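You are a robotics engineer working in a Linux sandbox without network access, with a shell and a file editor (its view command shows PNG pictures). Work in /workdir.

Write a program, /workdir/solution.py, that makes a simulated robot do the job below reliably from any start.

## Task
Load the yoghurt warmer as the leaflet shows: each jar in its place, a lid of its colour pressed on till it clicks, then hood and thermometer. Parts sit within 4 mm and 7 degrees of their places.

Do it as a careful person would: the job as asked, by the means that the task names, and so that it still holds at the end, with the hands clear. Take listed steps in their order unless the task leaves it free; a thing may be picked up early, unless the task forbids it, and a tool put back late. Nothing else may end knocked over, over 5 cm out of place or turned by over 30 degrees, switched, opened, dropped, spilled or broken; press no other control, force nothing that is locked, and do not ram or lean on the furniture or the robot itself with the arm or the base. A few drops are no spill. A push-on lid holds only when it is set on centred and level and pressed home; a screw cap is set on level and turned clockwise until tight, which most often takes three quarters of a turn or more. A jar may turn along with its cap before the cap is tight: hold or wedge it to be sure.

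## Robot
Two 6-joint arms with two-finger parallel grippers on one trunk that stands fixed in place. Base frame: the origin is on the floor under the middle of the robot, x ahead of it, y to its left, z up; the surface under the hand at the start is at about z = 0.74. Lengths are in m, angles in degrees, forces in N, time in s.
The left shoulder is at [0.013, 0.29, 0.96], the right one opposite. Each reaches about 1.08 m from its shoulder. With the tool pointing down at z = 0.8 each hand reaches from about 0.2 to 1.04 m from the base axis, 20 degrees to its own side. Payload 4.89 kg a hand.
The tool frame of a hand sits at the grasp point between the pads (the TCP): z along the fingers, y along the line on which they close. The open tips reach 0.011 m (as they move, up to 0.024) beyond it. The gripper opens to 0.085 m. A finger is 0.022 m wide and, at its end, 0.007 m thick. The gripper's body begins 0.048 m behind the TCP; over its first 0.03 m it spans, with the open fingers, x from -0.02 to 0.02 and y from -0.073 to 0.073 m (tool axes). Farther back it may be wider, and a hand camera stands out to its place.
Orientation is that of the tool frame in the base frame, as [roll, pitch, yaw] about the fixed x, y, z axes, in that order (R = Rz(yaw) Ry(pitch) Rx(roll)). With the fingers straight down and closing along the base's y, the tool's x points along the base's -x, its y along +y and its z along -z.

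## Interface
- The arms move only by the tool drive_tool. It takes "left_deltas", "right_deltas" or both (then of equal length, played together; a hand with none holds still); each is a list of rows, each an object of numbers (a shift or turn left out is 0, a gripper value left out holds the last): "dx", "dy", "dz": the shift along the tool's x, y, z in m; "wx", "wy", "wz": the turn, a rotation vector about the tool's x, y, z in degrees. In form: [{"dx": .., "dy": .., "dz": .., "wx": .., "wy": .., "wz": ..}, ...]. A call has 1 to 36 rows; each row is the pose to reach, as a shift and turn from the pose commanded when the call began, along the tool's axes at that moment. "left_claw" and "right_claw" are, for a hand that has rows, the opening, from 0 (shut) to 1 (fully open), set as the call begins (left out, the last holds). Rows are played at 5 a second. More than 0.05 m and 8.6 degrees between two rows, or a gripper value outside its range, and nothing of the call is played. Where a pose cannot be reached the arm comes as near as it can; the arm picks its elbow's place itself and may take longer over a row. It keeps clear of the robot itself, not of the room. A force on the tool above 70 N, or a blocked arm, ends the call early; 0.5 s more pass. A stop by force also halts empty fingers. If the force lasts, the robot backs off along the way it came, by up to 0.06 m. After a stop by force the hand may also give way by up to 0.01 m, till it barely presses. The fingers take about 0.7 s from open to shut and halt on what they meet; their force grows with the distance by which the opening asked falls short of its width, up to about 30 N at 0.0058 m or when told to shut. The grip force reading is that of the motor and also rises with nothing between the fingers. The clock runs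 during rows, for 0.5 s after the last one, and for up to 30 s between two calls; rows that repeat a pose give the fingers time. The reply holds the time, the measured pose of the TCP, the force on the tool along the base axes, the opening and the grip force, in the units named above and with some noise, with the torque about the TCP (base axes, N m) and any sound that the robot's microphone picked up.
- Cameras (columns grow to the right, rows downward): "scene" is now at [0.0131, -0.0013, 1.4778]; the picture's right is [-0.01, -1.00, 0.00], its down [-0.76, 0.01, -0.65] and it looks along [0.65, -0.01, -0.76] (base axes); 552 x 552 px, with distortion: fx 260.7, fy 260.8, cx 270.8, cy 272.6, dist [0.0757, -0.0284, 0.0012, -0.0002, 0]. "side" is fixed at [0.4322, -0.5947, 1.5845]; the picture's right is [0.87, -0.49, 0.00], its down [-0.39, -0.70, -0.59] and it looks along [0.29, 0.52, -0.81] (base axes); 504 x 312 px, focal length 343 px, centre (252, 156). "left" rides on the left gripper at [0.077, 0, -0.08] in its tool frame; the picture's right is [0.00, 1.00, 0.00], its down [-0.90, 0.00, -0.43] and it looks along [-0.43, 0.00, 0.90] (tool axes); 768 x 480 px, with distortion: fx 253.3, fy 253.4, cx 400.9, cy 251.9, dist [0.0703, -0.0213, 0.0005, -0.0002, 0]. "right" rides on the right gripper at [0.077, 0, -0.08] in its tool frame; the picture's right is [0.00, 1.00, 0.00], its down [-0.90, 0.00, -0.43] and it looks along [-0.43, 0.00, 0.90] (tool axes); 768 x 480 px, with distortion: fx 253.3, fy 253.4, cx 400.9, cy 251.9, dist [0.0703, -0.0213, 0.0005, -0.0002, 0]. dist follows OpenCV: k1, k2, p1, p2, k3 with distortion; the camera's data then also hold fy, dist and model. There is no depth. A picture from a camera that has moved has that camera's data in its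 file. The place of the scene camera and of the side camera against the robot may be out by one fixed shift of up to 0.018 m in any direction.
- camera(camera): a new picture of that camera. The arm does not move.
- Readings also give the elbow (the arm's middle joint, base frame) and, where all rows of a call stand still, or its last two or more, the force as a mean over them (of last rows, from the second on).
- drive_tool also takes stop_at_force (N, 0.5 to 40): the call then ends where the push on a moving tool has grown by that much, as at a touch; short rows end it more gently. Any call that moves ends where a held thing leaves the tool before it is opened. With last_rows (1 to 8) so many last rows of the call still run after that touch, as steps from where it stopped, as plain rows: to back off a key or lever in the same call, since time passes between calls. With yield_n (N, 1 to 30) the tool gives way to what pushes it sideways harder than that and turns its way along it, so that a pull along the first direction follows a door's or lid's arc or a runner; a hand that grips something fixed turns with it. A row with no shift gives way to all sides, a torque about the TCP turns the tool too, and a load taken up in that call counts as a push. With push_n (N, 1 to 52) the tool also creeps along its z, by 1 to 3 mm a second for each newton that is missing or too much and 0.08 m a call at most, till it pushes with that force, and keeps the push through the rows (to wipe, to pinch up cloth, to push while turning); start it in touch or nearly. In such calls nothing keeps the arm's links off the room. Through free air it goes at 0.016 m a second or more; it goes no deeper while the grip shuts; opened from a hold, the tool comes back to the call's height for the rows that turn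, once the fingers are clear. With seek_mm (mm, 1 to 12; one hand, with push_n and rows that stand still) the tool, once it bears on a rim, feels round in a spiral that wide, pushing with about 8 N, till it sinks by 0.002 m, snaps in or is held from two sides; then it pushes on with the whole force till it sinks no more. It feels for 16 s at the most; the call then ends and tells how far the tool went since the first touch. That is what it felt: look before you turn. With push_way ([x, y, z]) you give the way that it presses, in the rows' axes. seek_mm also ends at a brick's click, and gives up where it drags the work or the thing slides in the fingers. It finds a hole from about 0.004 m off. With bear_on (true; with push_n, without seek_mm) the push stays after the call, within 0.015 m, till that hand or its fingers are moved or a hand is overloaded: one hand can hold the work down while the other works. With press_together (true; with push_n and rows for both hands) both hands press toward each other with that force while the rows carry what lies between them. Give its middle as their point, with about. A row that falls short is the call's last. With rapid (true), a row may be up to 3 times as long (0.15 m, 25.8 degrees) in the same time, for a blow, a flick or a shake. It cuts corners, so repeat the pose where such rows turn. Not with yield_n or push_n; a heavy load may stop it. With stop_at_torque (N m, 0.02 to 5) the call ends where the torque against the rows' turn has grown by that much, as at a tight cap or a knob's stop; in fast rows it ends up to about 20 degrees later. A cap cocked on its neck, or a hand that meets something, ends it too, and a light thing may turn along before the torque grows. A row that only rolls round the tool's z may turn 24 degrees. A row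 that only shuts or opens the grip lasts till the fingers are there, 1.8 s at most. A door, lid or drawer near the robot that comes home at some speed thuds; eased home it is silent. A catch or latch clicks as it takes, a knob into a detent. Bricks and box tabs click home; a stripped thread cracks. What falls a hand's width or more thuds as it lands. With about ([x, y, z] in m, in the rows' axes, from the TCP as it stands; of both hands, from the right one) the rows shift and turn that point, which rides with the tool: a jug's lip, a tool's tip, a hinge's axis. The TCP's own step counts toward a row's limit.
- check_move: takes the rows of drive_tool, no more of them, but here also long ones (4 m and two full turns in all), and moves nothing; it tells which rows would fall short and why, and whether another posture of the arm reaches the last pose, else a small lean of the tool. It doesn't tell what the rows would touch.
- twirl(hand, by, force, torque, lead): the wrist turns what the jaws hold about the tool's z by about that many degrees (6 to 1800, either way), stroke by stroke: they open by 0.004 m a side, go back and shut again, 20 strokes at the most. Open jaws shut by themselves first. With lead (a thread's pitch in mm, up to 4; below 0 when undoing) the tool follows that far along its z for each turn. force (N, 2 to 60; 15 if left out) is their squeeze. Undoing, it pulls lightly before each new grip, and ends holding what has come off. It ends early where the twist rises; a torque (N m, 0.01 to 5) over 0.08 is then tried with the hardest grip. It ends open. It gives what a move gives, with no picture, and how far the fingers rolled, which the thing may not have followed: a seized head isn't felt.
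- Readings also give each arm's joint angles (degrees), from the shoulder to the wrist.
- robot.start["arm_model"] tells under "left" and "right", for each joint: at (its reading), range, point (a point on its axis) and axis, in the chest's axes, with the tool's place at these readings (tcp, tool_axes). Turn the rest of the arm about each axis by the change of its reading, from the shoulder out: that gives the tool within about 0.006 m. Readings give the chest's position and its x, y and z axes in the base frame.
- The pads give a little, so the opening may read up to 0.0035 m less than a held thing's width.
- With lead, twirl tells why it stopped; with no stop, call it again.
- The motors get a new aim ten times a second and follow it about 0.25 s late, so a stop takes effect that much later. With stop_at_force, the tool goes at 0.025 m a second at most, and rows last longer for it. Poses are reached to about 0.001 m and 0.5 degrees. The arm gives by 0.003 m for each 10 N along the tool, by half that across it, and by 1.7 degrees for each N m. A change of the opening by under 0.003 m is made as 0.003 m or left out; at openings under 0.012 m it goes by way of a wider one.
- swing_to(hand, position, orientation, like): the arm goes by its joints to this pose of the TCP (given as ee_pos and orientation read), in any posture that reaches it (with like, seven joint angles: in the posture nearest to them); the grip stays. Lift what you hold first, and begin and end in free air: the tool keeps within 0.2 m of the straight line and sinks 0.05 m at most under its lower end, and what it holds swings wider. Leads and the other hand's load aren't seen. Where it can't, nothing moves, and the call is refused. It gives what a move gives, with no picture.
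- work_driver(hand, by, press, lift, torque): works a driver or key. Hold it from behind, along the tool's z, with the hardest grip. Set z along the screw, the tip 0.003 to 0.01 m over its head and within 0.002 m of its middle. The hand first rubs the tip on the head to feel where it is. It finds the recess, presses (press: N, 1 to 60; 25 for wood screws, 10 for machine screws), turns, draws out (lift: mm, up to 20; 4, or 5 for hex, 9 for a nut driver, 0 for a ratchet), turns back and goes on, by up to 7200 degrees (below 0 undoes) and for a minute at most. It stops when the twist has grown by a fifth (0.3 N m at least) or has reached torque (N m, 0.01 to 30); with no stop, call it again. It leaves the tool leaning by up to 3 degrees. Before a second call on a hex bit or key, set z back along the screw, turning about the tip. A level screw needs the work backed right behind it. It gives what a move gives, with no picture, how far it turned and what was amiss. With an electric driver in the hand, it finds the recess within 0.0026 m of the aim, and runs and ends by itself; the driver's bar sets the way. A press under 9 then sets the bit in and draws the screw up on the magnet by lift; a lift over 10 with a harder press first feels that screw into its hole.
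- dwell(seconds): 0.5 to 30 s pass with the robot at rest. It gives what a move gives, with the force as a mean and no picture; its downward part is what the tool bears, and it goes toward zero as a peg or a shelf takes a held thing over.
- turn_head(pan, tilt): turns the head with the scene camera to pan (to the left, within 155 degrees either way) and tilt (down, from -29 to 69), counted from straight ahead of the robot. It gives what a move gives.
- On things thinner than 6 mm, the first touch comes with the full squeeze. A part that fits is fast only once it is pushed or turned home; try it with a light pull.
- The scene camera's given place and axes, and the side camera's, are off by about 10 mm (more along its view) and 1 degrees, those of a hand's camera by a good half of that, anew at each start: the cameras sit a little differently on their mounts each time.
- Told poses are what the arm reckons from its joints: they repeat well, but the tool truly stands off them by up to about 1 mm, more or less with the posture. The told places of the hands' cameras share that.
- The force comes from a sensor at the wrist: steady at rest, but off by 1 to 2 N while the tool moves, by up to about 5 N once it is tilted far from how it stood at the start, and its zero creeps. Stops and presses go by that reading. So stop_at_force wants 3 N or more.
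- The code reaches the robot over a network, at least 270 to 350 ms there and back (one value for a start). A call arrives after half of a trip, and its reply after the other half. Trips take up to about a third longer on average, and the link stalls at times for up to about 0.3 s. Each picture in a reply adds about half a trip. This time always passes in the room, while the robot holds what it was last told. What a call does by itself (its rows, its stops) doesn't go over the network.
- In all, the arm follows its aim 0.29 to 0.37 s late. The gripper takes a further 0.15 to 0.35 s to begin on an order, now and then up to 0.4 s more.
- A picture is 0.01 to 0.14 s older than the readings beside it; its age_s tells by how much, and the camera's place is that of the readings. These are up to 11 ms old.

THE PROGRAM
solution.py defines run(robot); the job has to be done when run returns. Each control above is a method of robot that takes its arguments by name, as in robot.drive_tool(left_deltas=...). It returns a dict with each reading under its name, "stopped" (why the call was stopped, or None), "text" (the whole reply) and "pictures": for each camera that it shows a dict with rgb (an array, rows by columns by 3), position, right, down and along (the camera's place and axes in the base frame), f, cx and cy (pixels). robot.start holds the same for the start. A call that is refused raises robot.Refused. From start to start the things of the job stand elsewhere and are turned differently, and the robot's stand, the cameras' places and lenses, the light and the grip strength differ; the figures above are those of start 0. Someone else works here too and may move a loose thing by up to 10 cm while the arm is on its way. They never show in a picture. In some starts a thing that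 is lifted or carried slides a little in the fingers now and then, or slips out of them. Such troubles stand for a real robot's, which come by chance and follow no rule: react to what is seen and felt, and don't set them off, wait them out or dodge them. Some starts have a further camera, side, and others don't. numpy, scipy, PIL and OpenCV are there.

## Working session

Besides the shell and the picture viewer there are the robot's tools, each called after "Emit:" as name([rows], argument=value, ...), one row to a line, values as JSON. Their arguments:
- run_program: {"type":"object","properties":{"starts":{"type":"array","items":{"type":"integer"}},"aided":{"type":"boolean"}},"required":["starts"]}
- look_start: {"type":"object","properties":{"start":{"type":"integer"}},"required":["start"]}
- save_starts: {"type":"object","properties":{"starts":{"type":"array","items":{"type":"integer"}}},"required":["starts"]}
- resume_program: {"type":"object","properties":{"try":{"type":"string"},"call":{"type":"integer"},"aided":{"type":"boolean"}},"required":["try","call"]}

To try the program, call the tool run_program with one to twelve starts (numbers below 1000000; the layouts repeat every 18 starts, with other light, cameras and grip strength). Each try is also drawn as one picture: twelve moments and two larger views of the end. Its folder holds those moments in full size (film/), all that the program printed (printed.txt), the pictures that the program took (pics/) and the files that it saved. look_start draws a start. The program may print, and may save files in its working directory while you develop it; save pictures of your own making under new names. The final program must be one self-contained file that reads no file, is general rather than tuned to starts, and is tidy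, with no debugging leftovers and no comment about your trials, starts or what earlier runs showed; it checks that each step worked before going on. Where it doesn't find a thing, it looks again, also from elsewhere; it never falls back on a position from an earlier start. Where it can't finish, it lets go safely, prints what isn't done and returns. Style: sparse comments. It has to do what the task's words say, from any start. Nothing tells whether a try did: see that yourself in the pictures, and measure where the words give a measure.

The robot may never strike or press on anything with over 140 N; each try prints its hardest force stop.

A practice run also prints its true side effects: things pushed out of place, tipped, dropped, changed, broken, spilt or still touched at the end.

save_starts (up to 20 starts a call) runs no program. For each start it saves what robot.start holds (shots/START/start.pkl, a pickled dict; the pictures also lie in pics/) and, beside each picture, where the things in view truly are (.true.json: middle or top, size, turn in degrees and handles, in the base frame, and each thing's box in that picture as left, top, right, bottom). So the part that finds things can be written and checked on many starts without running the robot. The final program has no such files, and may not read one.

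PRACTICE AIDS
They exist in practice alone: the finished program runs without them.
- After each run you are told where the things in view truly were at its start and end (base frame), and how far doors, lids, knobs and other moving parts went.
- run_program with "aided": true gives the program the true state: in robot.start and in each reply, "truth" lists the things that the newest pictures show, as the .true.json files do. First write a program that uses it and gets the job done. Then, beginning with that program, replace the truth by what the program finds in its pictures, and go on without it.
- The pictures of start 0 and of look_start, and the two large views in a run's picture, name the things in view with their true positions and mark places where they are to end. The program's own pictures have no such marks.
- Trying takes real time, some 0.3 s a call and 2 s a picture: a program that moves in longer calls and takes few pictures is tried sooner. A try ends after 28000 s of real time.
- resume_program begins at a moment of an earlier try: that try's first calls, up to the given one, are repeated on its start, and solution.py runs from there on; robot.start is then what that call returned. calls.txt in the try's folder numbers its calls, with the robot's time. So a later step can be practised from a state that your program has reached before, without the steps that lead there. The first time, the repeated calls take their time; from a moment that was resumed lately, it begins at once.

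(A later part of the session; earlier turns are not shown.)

```bash
cd /workdir && cat s1_vision.py
```

```text
"""Loads the yoghurt warmer: rack, jars, lids, hood, thermometer."""
from collections import namedtuple
from contextlib import suppress
from copy import copy
from dataclasses import dataclass
from functools import lru_cache
from itertools import cycle, permutations, product
from operator import itemgetter

import cv2
import numpy as np
from scipy.optimize import least_squares
from scipy.spatial.transform import Rotation

MM = 0.001
TABLE = 0.74
UP = np.array([0.0, 0.0, 1.0])
FIRST = itemgetter(0)
COLOURS = ("white", "green", "purple")
HUES = dict(zip(COLOURS, ("grey", "green", "purple")))

# Heights count from a part's own foot.
WARMER_FLOOR, WARMER_LEDGE, WARMER_TOP = 10 * MM, 44 * MM, 50.8 * MM
RACK_PLATE, POST_TOP, POST_OFFSET = 21 * MM, 58 * MM, 36 * MM
HOLE_PITCH, HOLE_ROW = 72 * MM, 37 * MM
JAR_TOP, LID_TOP, LID_SEAT = 57.8 * MM, 12.4 * MM, 50 * MM
JAR_RADIUS, LID_RADIUS = 25 * MM, 27 * MM
HOOD_TOP, KNOB_TOP = 38.2 * MM, 62 * MM
DIAL_RADIUS, DIAL_HALF, STEM_END = 18 * MM, 6.5 * MM, 65.5 * MM
BLOCK_TOP = 55 * MM
LEAFLET_HALF, LEAFLET_SLANT, LEAFLET_SLOPE = 0.21, 0.3, 60


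def turn(axis, degrees):
    return Rotation.from_euler(axis, degrees, degrees=True).as_matrix()


def wrap(degrees, period=360.0):
    return (degrees + period / 2) % period - period / 2


def length(vectors):
    return np.linalg.norm(vectors, axis=-1)


def unit(vectors):
    return vectors / length(vectors)[..., None]


class Frame:
    """A rigid pose; calling it maps local points into the parent frame."""

    def __init__(self, origin, axes=np.eye(3)):
        self.origin, self.axes = np.array(origin, float), axes

    def __call__(self, points):
        return np.asarray(points) @ self.axes.T + self.origin

    def __matmul__(self, other):
        return Frame(self(other.origin), self.axes @ other.axes)

    def inverse(self):
        return Frame(-self.origin @ self.axes, self.axes.T)

    @property
    def xy(self):
        return self.origin[:2]

    @property
    def yaw(self):
        return np.degrees(np.arctan2(self.axes[1, 0], self.axes[0, 0]))

    @property
    def lean(self):
        return np.degrees(np.arccos(min(abs(self.axes[2, 2]), 1)))

    @property
    def rotation(self):
        return Rotation.from_matrix(self.axes).as_rotvec(degrees=True)

    def shifted(self, shift):
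        return Frame(self.origin + shift, self.axes)

    def spun(self, degrees):
        return Frame(self.origin, turn("z", degrees) @ self.axes)


def flat(xy, height=0.0, yaw=0.0):
    return Frame([xy[0], xy[1], TABLE + height], turn("z", yaw))


# ---------------------------------------------------------------- pictures

def tip_reach(opening):
    """How far the fingertips stand out beyond the TCP."""
    return np.sqrt(0.057 ** 2 - (opening / 2 - 0.006) ** 2) - 0.0328


def lattice(xs, ys, zs):
    return np.stack(np.meshgrid(xs, ys, zs, indexing="ij"), -1).reshape(-1, 3)


def tool_frame(reply, side):
    return Frame(reply[side + "_ee_pos"], turn("xyz", reply[side + "_orientation"]))


def log_tones(picture):
    """Log brightness, red against green, blue against green."""
    smooth = cv2.GaussianBlur(np.float32(picture["rgb"]), (0, 0), 0.7)
    red, green, blue = cv2.split(np.log(smooth + 8))
    return cv2.merge([(red + green + blue) / 3, red - green, blue - green])


def table_grey(picture):
    some = log_tones(picture)[:280:3, ::3].reshape(-1, 3)
    dull = (abs(some[:, 1] - 0.07) < 0.2) & (abs(some[:, 2] + 0.1) < 0.25)
    return np.median(some[dull & (some[:, 0] > 3.9)], axis=0)


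class View:
    """A hand camera's picture, in tones relative to the table's grey."""

    def __init__(self, reply, side, mount, grey):
        self.picture = picture = reply["pictures"][side]
        axes = np.column_stack([picture["right"], picture["down"], picture["along"]])
        self.told = Frame(picture["position"], Rotation.from_matrix(axes).as_matrix())
        self.tool = tool_frame(reply, side)
        self.opening = reply[side + "_grip_width"]
        self.grey = grey
        self.remount(mount)

    def camera_with(self, mount):
        return self.told @ Frame(mount[:3], Rotation.from_rotvec(mount[3:]).as_matrix())

    def remount(self, mount):
        """Applies the camera's mounting error and blanks out the gripper."""
        self.camera = self.camera_with(mount)
        half, tip = self.opening / 2, tip_reach(self.opening)
        pad = lattice([-0.011, 0.011], [half, half + 0.012], [tip - 0.045, tip])
        link = np.r_[lattice([-0.017, 0.017], [half - 0.001, half + 0.026], [tip - 0.041]),
                     lattice([-0.02, 0.02], [0.012, 0.073], [-0.07])]
        palm = lattice([-0.02, 0.02], [0, 0.04], [-0.07, -0.047])
        self.image = log_tones(self.picture) - self.grey
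        for part, mirror in product((pad, link, palm), (1, -1)):
            self.blank(self.tool(part * [1, mirror, 1]))

    def blank(self, corners):
        hull = cv2.convexHull(np.int32(self.project(corners)))
        cv2.fillConvexPoly(self.image, hull, (np.nan,) * 3)
        cv2.polylines(self.image, [hull], True, (np.nan,) * 3, 6)

    def without(self, things):
        """A copy in which these things are blanked out."""
        view = copy(self)
        view.image = self.image.copy()
        for thing in things:
            for solid in thing.kind.solids:
                view.blank(thing.pose(solid.points))
        return view

    def project(self, points, camera=None):
        camera, lens = camera or self.camera, self.picture
        local = (points - camera.origin) @ camera.axes
        depth = np.maximum(local[..., 2], 0.005)
        x, y = local[..., 0] / depth, local[..., 1] / depth
        k1, k2, p1, p2, k3 = lens.get("dist", np.zeros(5))
        r2 = np.minimum(x * x + y * y, 3.0)
        gain = 1 + r2 * (k1 + r2 * (k2 + r2 * k3))
        u = x * gain + 2 * p1 * x * y + p2 * (r2 + 2 * x * x)
        v = y * gain + 2 * p2 * x * y + p1 * (r2 + 2 * y * y)
        return np.stack([lens["f"] * u + lens["cx"] - 0.5,
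                         lens.get("fy", lens["f"]) * v + lens["cy"] - 0.5], -1)

    def sample(self, points):
        """Tones at a 2-D array of points; NaN where they are out of sight."""
        return cv2.remap(self.image, np.float32(self.project(points)), None,
                         cv2.INTER_LINEAR, borderValue=(np.nan,) * 3)


# ---------------------------------------------------------------- outlines

def ramp(value, low, high):
    return np.clip((value - low) / (high - low), 0, 1)


TINTS = {
    "white": lambda v, r, b: ramp(v, 0.05, 0.25) * ramp(abs(r) + abs(b), 0.35, 0.2),
    "green": lambda v, r, b: ramp(np.minimum(-b, -2 * r), 0.1, 0.25),
    "purple": lambda v, r, b: ramp(np.minimum(b, 2 * r), 0.08, 0.2),
    "blue": lambda v, r, b: ramp(np.minimum(b, -r), 0.18, 0.32),
    "teal": lambda v, r, b: ramp(-r - 2 * abs(b - 0.1), 0.15, 0.35),
    "wood": lambda v, r, b: ramp(np.minimum(r, -b), 0.08, 0.18),
    "clear": lambda v, r, b: ramp(b - r, 0.04, 0.14) * ramp(abs(r) + abs(b), 0.6, 0.4),
    "grey": lambda v, r, b: ramp(abs(r) + abs(b), 0.25, 0.12),
}


def tint(name, tones):
    return TINTS[name](tones[..., 0], tones[..., 1], tones[..., 2])


def dot(a, b):
    return np.einsum("...i,...i", a, b)


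def border(name):
    """Cue for a step in colour that has the named tint on its inner side."""
    def cue(inner, _, outer):
        step = inner - outer
        size = np.maximum(step[..., 0], 0) if name == "white" else np.sqrt(dot(step, step))
        return tint(name, inner) * size
    return cue


def excess(inner, middle, outer):
    """What is left of a thin line's colour after taking away any blend of its two sides."""
    span, offset = outer - inner, middle - inner
    return offset - span * np.clip(dot(offset, span) / (dot(span, span) + 1e-6), 0, 1)[..., None]


def streak(*tones):
    return 2 * length(excess(*tones))


def glass_streak(*tones):
    rest = excess(*tones)
    return 2 * np.maximum(rest[..., 0], 0) + 4 * np.maximum(rest[..., 2] - rest[..., 1], 0)


def bright_streak(inner, middle, outer):
    return 2 * np.maximum(middle[..., 0] - np.maximum(inner[..., 0], outer[..., 0]), 0)


def brighter(inner, _, outer):
    return np.maximum(inner[..., 0] - outer[..., 0], 0)


def shade(_, middle, outer):
    return 1.5 * np.maximum(outer[..., 0] - middle[..., 0], 0)


def bluer(inner, _, outer):
    step = inner - outer
    return (1.5 * np.maximum(step[..., 2] - step[..., 1], 0) * tint("clear", inner)
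            * ramp(step[..., 0], -0.6, -0.35))


# An edge is probed `gap` to either side of its points, along their outward normals.
# Where it faces the camera, the outline runs along the foot of the `wall` under it.
Edge = namedtuple("Edge", "points normals cue gap wall", defaults=[0])


def ring(radius, height, cue, gap=0.6 * MM, centre=(0, 0), count=64):
    angles = np.linspace(0, 2 * np.pi, count, endpoint=False)
    normals = np.c_[np.cos(angles), np.sin(angles), np.zeros(count)]
    return Edge(normals * radius + [*centre, height], normals, cue, gap)


def line(start, end, height, cue, gap=0.6 * MM, count=24):
    along = unit(np.subtract(end, start, dtype=float))
    points = np.linspace([*start, height], [*end, height], count + 2)[1:-1]
    return Edge(points, np.tile([along[1], -along[0], 0], (count, 1)), cue, gap)


def joined(edges):
    return edges[0]._replace(points=np.concatenate([e.points for e in edges]),
                             normals=np.concatenate([e.normals for e in edges]))


def rectangle(a, b, height, cue, gap=0.6 * MM, count=24):
    corners = [(-a, -b), (a, -b), (a, b), (-a, b)]
    return joined([line(corners[i - 1], corners[i], height, cue, gap, count) for i in range(4)])


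HOLES = [(column * HOLE_PITCH, row * HOLE_ROW) for column in (-1, 0, 1) for row in (-1, 1)]
LID_SIDE = {c: [ring(26.3 * MM, LID_TOP, border(hue))._replace(wall=12.4 * MM)]
            for c, hue in HUES.items()}
LID = {**LID_SIDE, "white": [ring(26.5 * MM, LID_TOP, border("white"))]}
RIM = {c: [ring(21.45 * MM, JAR_TOP, streak if c == "purple" else glass_streak, 2 * MM, count=96)]
       for c in COLOURS}
JAR = {c: [ring(21.5 * MM, 50 * MM, border(c), 7 * MM),
           ring(20.5 * MM, 50 * MM, border(c), 3 * MM, count=32)] for c in COLOURS}
WARMER = [rectangle(116.8 * MM, 81.8 * MM, WARMER_TOP, bright_streak, 2.2 * MM, 40)]
RACK = [joined([rectangle(108.5 * MM, 73.5 * MM, RACK_PLATE, border("blue"))._replace(wall=2 * MM)]
               + [ring(-26.2 * MM, RACK_PLATE, None, centre=h, count=32) for h in HOLES])]
KNOB = [ring(13.4 * MM, KNOB_TOP, border("teal"), count=48)._replace(wall=20 * MM),
        ring(-3.2 * MM, KNOB_TOP - 3.3 * MM, brighter, count=24)]
HOOD = [rectangle(113.8 * MM, 78.9 * MM, HOOD_TOP, bluer, 1 * MM, 40)] + KNOB
BLOCK = [rectangle(25 * MM, 28 * MM, BLOCK_TOP, border("wood"), count=10)]
PAGE = Frame([0, 0, 6 * MM], turn("y", -LEAFLET_SLOPE))
LEAFLET = ([line((0, LEAFLET_HALF), (0, -LEAFLET_HALF), PAGE.origin[2], border("white"), 2 * MM)]
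           + [Edge(PAGE([[up, s * LEAFLET_HALF, 0] for s in (-1, 1)] * 3),
                   np.array([[0.0, s, 0] for s in (-1, 1)] * 3), border("white"), 2 * MM)
              for up in (0.02, 0.08, 0.15, 0.23)])
STEM = line((DIAL_HALF + MM, 0), (STEM_END, 0), 0, bright_streak, 3.5 * MM, 20)
DIAL_SIDES = joined([line((x, -x), (x, x), 17.5 * MM, brighter, MM, 6)
                     for x in (-DIAL_HALF, DIAL_HALF)])
DIAL_GLINT = line((0, -5 * MM), (0, 5 * MM), 17.5 * MM, bright_streak, 9 * MM, 8)
DIAL_FACE = [ring(16.5 * MM, 0, brighter, MM)]
DIAL_SHADOW = ring(20 * MM, -DIAL_RADIUS, shade, 20 * MM, count=12)


# ---------------------------------------------------------------- finding

def sweep(views, shape, centre, reach, yaws=(0,), height=0.0, step=2 * MM, slack=0):
    """Scores a level shape at each place and turn; gives the best score and turn per place."""
    margin = int(max(length(e.points[:, :2]).max() for e in shape) / step) + 2
    rows, columns = (2 * np.ceil(np.broadcast_to(reach, 2) / step) + 1).astype(int)
    xs, ys = (c + (np.arange(n + 2 * margin) - n // 2 - margin) * step
              for c, n in zip(centre, (rows, columns)))
    grow = np.ones((2 * slack + 1,) * 2, np.uint8)
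    layers = []
    for edge in shape:
        plane = lattice(xs, ys, [TABLE + height + edge.points[0, 2]]).reshape(len(xs), -1, 3)
        total = np.zeros((16, len(xs), len(ys)), np.float32)
        weights = np.zeros_like(total)
        gap = np.hypot(edge.gap / step, 1.3)
        for view in views:
            middle = np.concatenate([view.sample(strip) for strip in np.array_split(plane, 8)])
            weight = np.float32(unit(view.camera.origin - plane)[..., 2] ** 4)
            for k, angle in enumerate(np.arange(8) * np.pi / 8):
                sides = [cv2.warpAffine(middle, np.array([[1, 0, s * np.sin(angle)],
                                                          [0, 1, s * np.cos(angle)]]),
                                        (len(ys), len(xs)), borderMode=cv2.BORDER_REPLICATE)
                         for s in (gap, -gap)]
                for way, (inner, outer) in ((k, sides), (k + 8, sides[::-1])):
                    cue = edge.cue(inner, middle, outer)
                    seen = ~np.isnan(cue)
                    cue = np.where(seen, cue * cue / (cue * cue + 0.03), 0)
                    total[way] += weight * cv2.dilate(cue, grow) * seen
                    weights[way] += weight * seen
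        layers.append(total / (weights + 0.02 * len(views)))
    best = np.zeros((rows, columns), np.float32)
    best_yaw = np.zeros_like(best)
    for yaw in yaws:
        score, axes = np.zeros_like(best), turn("z", yaw)
        for edge, layer in zip(shape, layers):
            cells = np.rint(edge.points @ axes.T / step).astype(int) + margin
            normals = edge.normals @ axes.T
            ways = np.rint(np.arctan2(normals[:, 1], normals[:, 0]) * 8 / np.pi).astype(int)
            for (i, j, _), k in zip(cells, ways):
                score += layer[k, i:i + rows, j:j + columns]
        best_yaw[score > best] = yaw
        best = np.maximum(best, score)
    places = lattice(xs[margin:-margin], ys[margin:-margin], [TABLE + height])
    return best.ravel() / sum(len(e.points) for e in shape), places, best_yaw.ravel()


def peaks(swept, count=1, apart=0.04):
    """The best separate (score, pose) pairs of a sweep."""
    scores, places, yaws = swept
    found = []
    for _ in range(count):
        i = scores.argmax()
        found.append((scores[i], Frame(places[i], turn("z", yaws[i]))))
        scores = np.where(length(places - places[i]) < apart, 0, scores)
    return found


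def outline(view, edge, pose):
    facing = dot(pose.inverse()(view.camera.origin) - edge.points, edge.normals) > 0
    return edge._replace(points=edge.points - np.outer(facing, UP * edge.wall))


def trace(view, edge, pose, reach):
    """Follows each normal to the strongest cue: pixel, pixel-to-metre normal, found, visible."""
    step = 0.2 * MM
    n, gap = int(reach / step), int(round(edge.gap / step))
    points, normals = pose(edge.points), edge.normals @ pose.axes.T
    tangents = np.cross(pose.axes[:, 2], normals)
    probes = points[:, None] + normals[:, None] * np.arange(-n - gap, n + gap + 1)[:, None] * step
    tones = sum(view.sample(probes + tangents[:, None] * s * MM) for s in (-0.6, 0, 0.6)) / 3
    cue = edge.cue(tones[:, :-2 * gap], tones[:, gap:-gap], tones[:, 2 * gap:])
    steep = unit(view.camera.origin - points) @ pose.axes[:, 2] > 0.25
    visible = steep & ~np.isnan(cue).any(axis=1)
    cue = np.nan_to_num(cue)
    offsets = np.arange(-n, n + 1) * step
    top = (cue * (1 - 0.3 * (offsets / reach) ** 2)).argmax(axis=1)
    strength = cue[np.arange(len(cue)), top]
    crest = np.maximum(cue - 0.7 * strength[:, None], 0)
    crest *= abs(offsets - offsets[top, None]) < 1.1 * MM
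    shift = crest @ offsets / (crest.sum(axis=1) + 1e-9)
    hits = points + normals * shift[:, None]
    pixels = view.project(hits)
    across = (view.project(hits + tangents * MM) - pixels)[:, ::-1] * [1, -1]
    across *= MM / (dot(view.project(hits + normals * MM) - pixels, across)[:, None] + 1e-12)
    return pixels, across, visible & (strength > 0.05) & (top > 0) & (top < 2 * n), visible


# Freedoms of a fit: how far a pose may stray, along and about the pivot's axes (mm, degrees).
SLIDE, LEVEL, FREE = (20, 20, 0, 0, 0, 0), (20, 20, 0, 0, 0, 10), (4, 4, 4, 3, 3, 2)
Fit = namedtuple("Fit", "pose support seen")


def fit(views, shape, pose, freedom=LEVEL, reaches=(4, 2.5, 1.6), pivot=None):
    """Draws an outline onto the pictures; support is the share of its visible part that matches."""
    spread = np.r_[np.multiply(freedom[:3], MM), np.radians(freedom[3:])]
    free = np.flatnonzero(spread)
    pivot = pivot or Frame(pose(np.concatenate([e.points for e in shape]).mean(axis=0)))
    local = pivot.inverse() @ pose

    def moved(values):
        change = np.zeros(6)
        change[free] = values * spread[free]
        return pivot @ Frame(change[:3], Rotation.from_rotvec(change[3:]).as_matrix()) @ local

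    def misses(values):
        frame = moved(values)
        return np.concatenate([dot(view.project(frame(points)) - pixels, across)[found]
                               for view, points, pixels, across, found, _ in traces])

    values = np.zeros(len(free))
    for reach in reaches:
        edges = [(view, outline(view, edge, moved(values))) for view in views for edge in shape]
        traces = [(view, edge.points, *trace(view, edge, moved(values), reach * MM))
                  for view, edge in edges]
        for scale in np.array([0.5, 0.3, 0.2, 0.2]) * reach * MM:
            miss = misses(values)
            slopes = np.array([(misses(values + 1e-3 * e) - miss) / 1e-3
                               for e in np.eye(len(free))])
            weighted = slopes / (1 + (miss / scale) ** 2) ** 2 / (0.7 * MM) ** 2
            values = values - np.linalg.solve(weighted @ slopes.T + np.eye(len(free)),
                                              weighted @ miss + values)
    visible = np.concatenate([t[-1] for t in traces])
    matched = np.sum(abs(misses(values)) < 0.35 * reaches[-1] * MM)
    return Fit(moved(values), matched / max(visible.sum(), 0.2 * len(visible)), visible.mean())


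def locate(view, shape, pose, reach, freedom, swing=0, coarse=None):
    """Finds a shape near its expected pose in one close picture."""
    yaws = pose.yaw + np.arange(-swing, swing + 0.5, 1.0)
    swept = sweep([view], coarse or shape, pose.xy, reach, yaws, pose.origin[2] - TABLE, 1.5 * MM)
    return fit([view], shape, peaks(swept)[0][1], freedom, (4, 4, 2.5, 1.6))


def calibrate(views, marks, mount, reach):
    """The mounting error that makes round things (coarse shape, shape, pose) agree in all views."""
    sightings = []
    for view in views:
        for i, (coarse, shape, pose) in enumerate(marks):
            top = UP * shape[0].points[0, 2]
            sight = view.camera.origin - pose(top)
            if unit(sight)[2] < 0.6 or np.isnan(view.sample(pose(top)[None, None])).any():
                continue
            found = locate(view, shape, pose, reach, (20, 20, 20, 0, 0, 0), coarse=coarse)
            if found.support > 0.6 and found.seen > 0.8:
                sightings.append((view, i, top[2], view.project(found.pose(top))))

    def misses(values):
        cameras = {view: view.camera_with(values[:6]) for view in views}
        shifts = values[6:].reshape(-1, 2)
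        errors = [view.project(np.r_[marks[i][2].xy + shifts[i], TABLE + top], cameras[view])
                  - pixel for view, i, top, pixel in sightings]
        return np.concatenate(errors + [values[:6] * 15, values[6:]])

    values = np.r_[mount, np.zeros(2 * len(marks))]
    for loss in ("soft_l1", "cauchy"):
        values = least_squares(misses, values, loss=loss, f_scale=0.5, x_scale=MM).x
    for view in views:
        view.remount(values[:6])
    return values[:6]


def read_plan(views, leaflet):
    """The colour for each hole, from the leaflet's view from above; None if it is unreadable."""
    discs = np.array([[0.0635 + 0.395 * y, -0.1515 - 0.395 * x, 0] for x, y in HOLES])
    shifts = lattice(*[np.arange(-12, 13, 2) * MM] * 2, [0])
    probes = shifts[:, None, None] + discs[:, None] + ring(5 * MM, 0, None, count=8).points
    readings = []
    for view in views:
        tones = view.sample((leaflet @ PAGE)(probes).reshape(-1, 8, 3)).reshape(probes.shape)
        match = {colour: np.nan_to_num(tint(printed, tones)).mean(axis=2)
                 for colour, printed in HUES.items()}
        readings += [(np.prod([match[c][:, i] for i, c in enumerate(plan)], axis=0).max(), plan)
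                     for plan in set(permutations(COLOURS * 2))]
    score, plan = max(readings)
    return plan if score > 0.3 else None


def face_panel(views, warmer):
    """The warmer's pose turned so that its teal panel is on the -y wall."""
    wall = lattice(np.linspace(-0.06, 0.06, 25), [-0.083], np.linspace(0.014, 0.032, 5))

    def evidence(pose):
        shares = [np.nan_to_num(tint("teal", view.sample(pose(wall)[None]))).mean()
                  for view in views
                  if unit(pose.inverse()(view.camera.origin) - wall.mean(axis=0))[1] < -0.2]
        return max(shares, default=0.05)

    return max(warmer, warmer.spun(180), key=evidence)


# ---------------------------------------------------------------- finding fallen parts

# A crease lies on a body's outline wherever just one of its two faces looks at the camera.
Crease = namedtuple("Crease", "points first second cue gap backed")


def drum(radius, low, high, cue, gap=0.0):
    rim = ring(radius, 0, None, count=24)
    facets = [rim.normals @ turn("z", angle) for angle in (-7.5, 7.5)]
    parts = [(rim.points + UP * z, *facets) for z in np.arange(low + 3 * MM, high, 6 * MM)]
    if radius:
        parts += [(rim.points + UP * z, rim.normals, np.tile(cap, (24, 1)))
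                  for z, cap in ((low, -UP), (high, UP))]
    return Crease(*map(np.concatenate, zip(*parts)), cue, gap, False)


def blade(edge, face=UP):
    """A flat edge as a crease that the body hides from behind."""
    points, bevel = edge.points[::3], edge.normals[::3] / 50
    return Crease(points, bevel + face, bevel - face, edge.cue, edge.gap, True)


def leanings(most, step, spins=(0,)):
    angles = [(spin - way, lean, way) for lean in range(0, most + 1, step) for spin in spins
              for way in np.arange(0, 360, step / max(np.sin(np.radians(lean)), 0.01))]
    return Rotation.from_euler("zyz", angles, degrees=True).as_rotvec()


def blotches(views, hue, centre, reach, size):
    """Scores places in the space over the table by how surely all views show the hue there."""
    step = 5 * MM
    xs, ys = (np.arange(c - r, c + r, step) for c, r in zip(centre, reach))
    places = lattice(xs, ys, TABLE + np.arange(8, 120, 10) * MM)
    total, weights = 0, 0.02 * len(views)
    for view in views:
        share = np.concatenate([tint(hue, view.sample(strip[None])[0])
                                for strip in np.split(places, len(xs))])
        weight = unit(view.camera.origin - places)[:, 2] ** 4 * ~np.isnan(share)
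        total, weights = total + weight * np.nan_to_num(share), weights + weight
    scores = (total / weights).reshape(len(xs), len(ys), -1) ** 3
    return cv2.GaussianBlur(scores, (0, 0), size / 6 / step).ravel(), places, np.zeros(len(places))


def match(views, crease, origins, axes, gap):
    """For each pose, how well the crease's share of the outline shows in the views."""
    total, count = np.zeros((2, len(origins)))
    for view in views:
        eyes = np.einsum("ni,nij->nj", view.camera.origin - origins, axes)
        a, b = (eyes @ face.T - dot(crease.points, face) for face in (crease.first, crease.second))
        n, p = np.nonzero(a * b < 0)
        if not len(n):
            continue
        normals = unit(crease.first[p] * abs(b[n, p, None]) + crease.second[p] * abs(a[n, p, None]))
        probes = np.stack([crease.points[p] + normals * side * max(gap, crease.gap)
                           for side in (-1, 0, 1)], axis=1)
        tones = view.sample(probes @ axes[n].transpose(0, 2, 1) + origins[n, None])
        cue = np.where(crease.backed & (b[n, p] > 0), 0.1, crease.cue(*tones.transpose(1, 0, 2)))
        total += np.bincount(n, np.nan_to_num(cue * cue / (cue * cue + 0.03)), len(origins))
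        count += np.bincount(n, 1 - 0.7 * np.isnan(cue), len(origins))
    return total / np.maximum(count, 1)


def tumble(views, creases, place, turns):
    """The best (score, pose) of a body near a place, climbing from each of these turns."""
    middle = creases[0].points.mean(axis=0)
    size = np.mean([length(crease.points - middle).mean() for crease in creases])

    def poses(guesses):
        axes = Rotation.from_rotvec(guesses[:, 3:] / size).as_matrix()
        return guesses[:, :3] - axes @ middle, axes

    def winners(trials, gap):
        batches = map(poses, np.array_split(trials.reshape(-1, 6), trials.size // 1800 + 1))
        scores = np.hstack([[match(views, c, *batch, gap) for c in creases] for batch in batches])
        scores = np.average(scores, 0, [3, 2][:len(creases)]).reshape(len(trials), -1)
        order = np.argsort(-scores.max(axis=1))
        return trials[order, scores.argmax(axis=1)[order]], scores.max()

    offsets = lattice(*[np.arange(-24, 25, 8) * MM] * 3)
    starts = np.broadcast_arrays(place + offsets[length(offsets) < 0.026], turns[:, None] * size)
    guesses, score = winners(np.concatenate(starts, axis=-1), 7 * MM)
    moves = np.r_[np.zeros((1, 6)), np.eye(6), -np.eye(6)]
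    for gap, keep in ((5 * MM, 120), (3 * MM, 60), (2 * MM, 20), (1.2 * MM, 6)):
        for stride in np.linspace(1, 0.3, 9) * gap:
            guesses, score = winners(guesses[:keep, None] + moves * stride, gap)
    origins, axes = poses(guesses)
    return score, Frame(origins[0], axes[0])


def squared(pose, middle, rest_lean, former):
    """A round body's pose with y level, and with its axis upright or level where it nearly is."""
    x, y, z = pose.axes[:, 2]
    lean = np.degrees(np.arctan2(np.hypot(x, y), z))
    if abs(wrap(lean, 90)) < 7:
        lean = 90 * round(lean / 90)
    if lean % 180 == 0:
        x, y, _ = np.cross(former.axes[:, 1], UP)
    axes = turn("yz", [lean - rest_lean, np.degrees(np.arctan2(y, x))])
    return Frame(pose(middle) - axes @ middle, axes)
```

```bash
cd /workdir && cat s2_arm.py
```

```text
# ---------------------------------------------------------------- parts

DOWN = np.diag([-1.0, 1.0, -1.0])
CAMERA = np.array([0.077, 0.0, -0.08])
FULL_OPENING = 0.0853


def hand_axes(yaw, tilt=0):
    return turn("yz", [-tilt, yaw]) @ DOWN


class Solid:
    """An upright box or cylinder, for keeping clear and for masking."""

    def __init__(self, half, low, high, frame=Frame([0, 0, 0])):
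        self.frame = frame @ Frame(UP * (low + high) / 2)
        self.radius = half if np.isscalar(half) else 0
        self.half = np.r_[np.broadcast_to(half, 2) - self.radius, (high - low) / 2]
        if self.radius:
            points = [ring(half, s * self.half[2], None, count=16).points for s in (-1, 1)]
        else:
            points = [lattice(*[np.linspace(-1, 1, 5)] * 2, [-1, 1]) * self.half]
        self.points = self.frame(np.concatenate(points))

    def distance(self, points):
        outside = np.maximum(abs(self.frame.inverse()(points)) - self.half, 0)
        return np.hypot(np.maximum(length(outside[:, :2]) - self.radius, 0), outside[:, 2])


def walls(a, b, thickness, top):
    t = thickness / 2
    return [Solid(half, 0, top, Frame(np.multiply(middle, s))) for s in (-1, 1)
            for half, middle in (((t, b), (a - t, 0, 0)), ((a, t), (0, b - t, 0)))]


Grip = namedtuple("Grip", "tool width anchor depth")


def grips(anchor, depth, width, yaws=range(0, 360, 15), tilts=(0, 12, 22, 32, 42, -22, -42)):
    """Tool poses that hold a part at `anchor`, with the fingertips `depth` below it."""
    found = []
    for yaw, tilt in product(yaws, tilts):
        axes = hand_axes(yaw, tilt)
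        dip = depth * abs(axes[2, 2]) + 0.011 * abs(axes[2, 0]) - depth
        origin = anchor - axes[:, 2] * (tip_reach(width) - depth) + UP * dip
        found.append(Grip(Frame(origin, axes), width, anchor, depth))
    return found


def regrips(stance, found):
    """Grips laid out for a part in that stance, in the part's own frame."""
    back = stance.inverse()
    return [grip._replace(tool=back @ grip.tool, anchor=back(grip.anchor)) for grip in found]


def on_side(radius, top):
    return Frame([-top / 2, 0, radius], turn("y", 90))


def side_grips(height, depth, radius):
    return regrips(on_side(radius, 2 * height),
                   grips(UP * radius, depth, 2 * radius, (0, 180), range(-42, 43, 14)))


def round_grips(height, depth, radius, top):
    """Grips across a round part that stands upright, lies on its side or stands on its head."""
    on_head = grips(UP * height, depth, 2 * radius, (0, 180), range(-42, 43, 14))
    return (grips(UP * height, depth, 2 * radius) + side_grips(top / 2, 0.014, radius)
            + regrips(Frame(UP * top, DOWN), on_head))


@dataclass(eq=False)
class Kind:
    name: str
    shape: list
    solids: list
    least: float            # the sweep score from which it counts as seen
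    yaws: range = range(1)  # the turns that look different
    coarse: list = None
    in_hand: list = None
    hue: str = None
    creases: list = None
    grips: list = None
    rest: float = 0.0       # height of its origin when it lies on the table
    rest_lean: float = 0.0  # how far the z axis of its creases then leans
    on_side: Frame = None
    steepest: float = 25.0  # how far the hand may lean while fitting it
    wide: bool = False


POSTS = [(-POST_OFFSET, 0, 0), (POST_OFFSET, 0, 0)]
LEAFLET_KIND = Kind(
    "leaflet", LEAFLET,
    [Solid((LEAFLET_SLANT / 2, LEAFLET_HALF + 5 * MM), -0.01, 0.004,
           PAGE @ Frame([LEAFLET_SLANT / 2, 0, 0])),
     Solid((0.08, LEAFLET_HALF), 0, 0.008, Frame([0.08, 0, 0]))],
    0.3, range(-40, 41))
WARMER_KIND = Kind(
    "warmer", WARMER,
    [Solid((0.118, 0.083), 0, WARMER_FLOOR)] + walls(0.118, 0.083, 0.008, WARMER_LEDGE)
    + walls(0.118, 0.083, 0.004, WARMER_TOP),
    0.18, range(0, 180, 2))
BLOCK_KIND = Kind("block", BLOCK, [Solid((0.026, 0.029), 0, BLOCK_TOP)], 0.4, range(0, 180, 6))
RACK_KIND = Kind(
    "rack", RACK,
    [Solid((0.1085, 0.0735), 0, RACK_PLATE)] + [Solid(0.008, 0, POST_TOP, Frame(p)) for p in POSTS],
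    0.4, range(0, 180, 3), steepest=35, wide=True, hue="blue", creases=[blade(RACK[0])],
    grips=[g for p in POSTS for g in grips(p + UP * 0.045, 0.02, 0.015)])
HOOD_KIND = Kind(
    "hood", HOOD, [Solid((0.114, 0.079), 0, HOOD_TOP), Solid(0.014, HOOD_TOP, KNOB_TOP)],
    0.28, range(0, 180, 2), steepest=35, wide=True, grips=grips(UP * 0.058, 0.016, 0.028),
    hue="teal", creases=[drum(13.4 * MM, HOOD_TOP, KNOB_TOP, border("teal")), blade(HOOD[0])])
LID_PINCHES = regrips(on_side(LID_RADIUS, LID_TOP), grips(UP * 0.048, 0.009, LID_TOP, (90, 270)))
LID_KINDS = {c: Kind(
    c + " lid", LID[c], [Solid(LID_RADIUS, 0, LID_TOP)], 0.5, in_hand=LID_SIDE[c], hue=c,
    creases=[drum(26.5 * MM, 0, LID_TOP, border(hue)), blade(ring(-22.5 * MM, 0, brighter), -UP)],
    on_side=Frame([LID_RADIUS, 0, LID_RADIUS], turn("y", 90)),
    grips=round_grips(0.012, 0.01, LID_RADIUS, LID_TOP) + LID_PINCHES)
    for c, hue in HUES.items()}
JAR_KINDS = {c: Kind(
    c + " jar", RIM[c], [Solid(JAR_RADIUS, 0, JAR_TOP)], 0.45, coarse=JAR[c], hue=c,
    creases=[drum(22.6 * MM, MM, 46 * MM, border(hue), 2.5 * MM), blade(RIM[c][0])],
    on_side=on_side(JAR_RADIUS, JAR_TOP),
    grips=(round_grips(0.042, 0.014, JAR_RADIUS, JAR_TOP)
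           + side_grips(0.04, 0.006, JAR_RADIUS) + side_grips(0.012, 0.006, JAR_RADIUS)))
    for c, hue in HUES.items()}
THERMOMETER_KIND = Kind(
    "thermometer", [STEM, DIAL_SIDES],
    [Solid(radius, -DIAL_HALF, end, Frame([0, 0, 0], turn("y", 90)))
     for radius, end in ((DIAL_RADIUS, DIAL_HALF), (2.5 * MM, STEM_END))],
    0.2, range(0, 360, 4), [STEM, DIAL_GLINT, DIAL_SHADOW], rest=DIAL_RADIUS, rest_lean=90,
    steepest=50,
    creases=[drum(DIAL_RADIUS, -DIAL_HALF, DIAL_HALF, border("grey")),
             drum(0, DIAL_HALF, STEM_END, streak, 4 * MM)],
    grips=(grips(np.zeros(3), 0.013, 0.036, (180,), (-45,))
           + grips(np.zeros(3), 0.013, 0.036, (0, 180), (0, 15, -15, 30, -30))
           + [grip for aside in (0, -0.009, 0.009) for grip in
              grips(np.array([0, aside, 0.014]), 0.009, 0.015, (90, 270), (0, 15, -15, 30, -30))]
           + regrips(Frame([0, 0, 0], turn("y", -90)),
                     grips(UP * DIAL_HALF, 0.0105, 0.036, (0, 180), (42, -42)))))


class Thing:
    """A thing on the table or, once it is fitted, riding on its host."""

    def __init__(self, kind):
        self.kind, self.host, self.local = kind, None, None
        self.points = np.concatenate([solid.points for solid in kind.solids])

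    @property
    def pose(self):
        return self.host.pose @ self.local if self.host else self.local

    @pose.setter
    def pose(self, pose):
        self.local = self.host.pose.inverse() @ pose if self.host else pose

    @property
    def upset(self):
        return self.pose.axes[2, 2] < np.cos(np.radians(4))

    @property
    def astray(self):
        return self.upset or self.pose.origin[2] > TABLE + self.kind.rest + 4 * MM

    @property
    def middle(self):
        return self.kind.creases[0].points.mean(axis=0)

    def move_to(self, host, pose):
        self.host = host
        self.pose = pose

    def distance(self, points):
        local = self.pose.inverse()(points)
        return np.min([solid.distance(local) for solid in self.kind.solids], axis=0)


# ---------------------------------------------------------------- arms

class Mishap(Exception):
    """A step did not go as expected."""


@lru_cache(maxsize=64)
def hand_points(opening):
    half, tip = opening / 2, tip_reach(opening)
    parts = [lattice([-0.011, 0, 0.011], [half, half + 0.007 + up / 8], [tip - up])
             for up in np.linspace(0, 0.036, 5)]
    parts += [lattice([-0.017, 0, 0.017], half + np.linspace(0, 0.026, 3), [tip - 0.041]),
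              lattice([-0.02, 0.02], np.linspace(0.008, 0.073, 5), [-0.048]),
              lattice(np.linspace(-0.056, 0.1, 8), [0.015, 0.045], [-0.08, -0.12])]
    return np.concatenate([part * [1, mirror, 1] for part in parts for mirror in (1, -1)])


class Arm:
    def __init__(self, robot, side):
        self.robot, self.side, self.sign = robot, side, 1 if side == "left" else -1
        self.shoulder = np.array([0.06, 0.42 * self.sign, 0.96])
        self.home = Frame([0.42, 0.62 * self.sign, 1.07], hand_axes(0))
        self.mount, self.grey = np.zeros(6), None
        self.held, self.grip, self.clicked = None, None, False
        self.read(robot.start)
        self.aim, self.samples = self.pose, 1

    def read(self, reply):
        self.readings, self.pose = reply, tool_frame(reply, self.side)
        self.opening = reply[self.side + "_grip_width"]

    def ask(self, control, **arguments):
        try:
            reply = control(**arguments)
        except self.robot.Refused as refusal:
            raise Mishap(f"the robot refused a call ({refusal})") from refusal
        self.clicked |= "snap" in str(reply.get("heard"))
        return reply

    @property
    def parked(self):
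        return length(self.pose.origin - self.home.origin) < 0.02

    def wrist(self, tool):
        """For a tool pose: the arm's heading, its stretch, the last joint's angle, wrist points."""
        x, _, z = tool.axes.T
        centre = tool.origin - 0.242 * z
        out = centre - self.shoulder
        heading = (np.arctan2(out[1], out[0])
                   + self.sign * np.arcsin(min(0.133 / length(out[:2]), 1)))
        left = np.array([-np.sin(heading), np.cos(heading), 0])
        axis = unit(np.cross(z, left))
        bend = centre - 0.1 * axis
        forearm = bend + 0.133 * self.sign * left
        roll = np.degrees(np.arccos(np.clip(-x @ axis, -1, 1)))
        points = np.array([centre + 0.11 * z, centre + 0.05 * z, centre, bend, forearm])
        return np.degrees(heading), length(forearm - self.shoulder), roll, points

    def effort(self, tool):
        """How awkward a pose is; infinite out of reach."""
        if tool.axes[2, 2] > -0.5 or abs(tool.axes[2, 1]) > 0.4:
            return np.inf
        _, stretch, roll, _ = self.wrist(tool)
        if not 0.25 < stretch < 0.806 or roll > 155:
            return np.inf
        return tool.lean / 20 + (roll / 130) ** 2 + ramp(stretch, 0.77, 0.806) ** 2

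    def path(self, start, goal, step):
        """Poses between two tool poses, turning the way that the last joint allows."""
        ends = []
        for tool in (start, goal):
            roll, pitch, yaw = Rotation.from_matrix(tool.axes @ DOWN).as_euler("xyz", degrees=True)
            heading = self.wrist(tool)[0]
            ends.append(np.r_[tool.origin, roll, pitch, heading + wrap(yaw - heading)])
        change = ends[1] - ends[0]
        count = int(max(length(change[:3]) / step, length(change[3:]) / 7)) + 1
        return [Frame(p[:3], turn("xyz", p[3:]) @ DOWN) for p in np.linspace(*ends, count + 1)[1:]]

    def drive(self, poses, **options):
        steps = [self.aim.inverse() @ pose for pose in poses]
        rows = [dict(zip(("dx", "dy", "dz", "wx", "wy", "wz"), np.r_[s.origin, s.rotation].tolist()))
                for s in steps]
        reply = self.ask(self.robot.drive_tool, **{self.side + "_deltas": rows}, **options)
        self.read(reply)
        self.aim = Frame(poses[-1].origin, Rotation.from_matrix(poses[-1].axes).as_matrix())
        stopped = reply["stopped"] or ""
        if "as much as was asked" in stopped:
            self.aim.origin[2] = self.pose.origin[2]
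        if ("push_n" in options or "measured" in stopped
                or length(self.aim.origin - self.pose.origin) > 3 * MM
                or length((self.aim.inverse() @ self.pose).rotation) > 2):
            self.aim, self.samples = self.pose, 0
        if self.held and (self.opening < self.grip.width - 8 * MM or "left the tool" in stopped):
            thing = self.release()
            thing.pose = None
            raise Mishap(f"the {thing.kind.name} slipped out of the fingers")
        return stopped

    def follow(self, poses):
        """Free-air moves, which also refine the estimate of the commanded pose."""
        for i in range(0, len(poses), 22):
            batch = poses[i:i + 22]
            if self.drive(batch + batch[-1:]):
                return False
            self.samples += 1
            error, gain = self.aim.inverse() @ self.pose, max(1 / self.samples, 0.1)
            spin = Rotation.from_rotvec(error.rotation * gain, degrees=True).as_matrix()
            self.aim = self.aim @ Frame(error.origin * gain, spin)
        return length(self.pose.origin - poses[-1].origin) < 3 * MM

    def move(self, goal, step=0.025):
        for _ in range(3):
            if self.follow(self.path(self.aim, goal, step)):
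                return
        raise Mishap(f"the {self.side} arm is held up")

    def lower(self, goal, force=5, step=5 * MM, beyond=0.0):
        """Goes down until it touches something; returns the height left to the goal."""
        poses = self.path(self.aim, goal.shifted(-UP * beyond), step)
        for i in range(0, len(poses), 36):
            if self.drive(poses[i:i + 36], stop_at_force=force):
                break
        return self.pose.origin[2] - goal.origin[2]

    def feel(self, goal, force=5, beyond=10 * MM):
        return self.lower(goal, force, 2.5 * MM, beyond)

    def press(self, poses, force):
        self.drive(poses, push_n=force, push_way=(-UP @ self.aim.axes).tolist())

    def jaws(self, opening):
        self.drive([self.aim] * 2, **{self.side + "_claw": float(ramp(opening, 0, FULL_OPENING))})

    def release(self):
        thing, self.held = self.held, None
        thing.move_to(None, thing.pose)
        return thing

    def picture(self):
        return {**self.readings, **self.ask(self.robot.camera, camera=self.side)}

    def view(self, reply=None):
        return View(reply or self.picture(), self.side, self.mount, self.grey)

    def body(self, tool, opening=None):
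        """Points on the hand and on what it holds."""
        points = hand_points(round(opening or self.opening, 3))
        return tool(np.r_[points, self.held.local(self.held.points)] if self.held else points)
```

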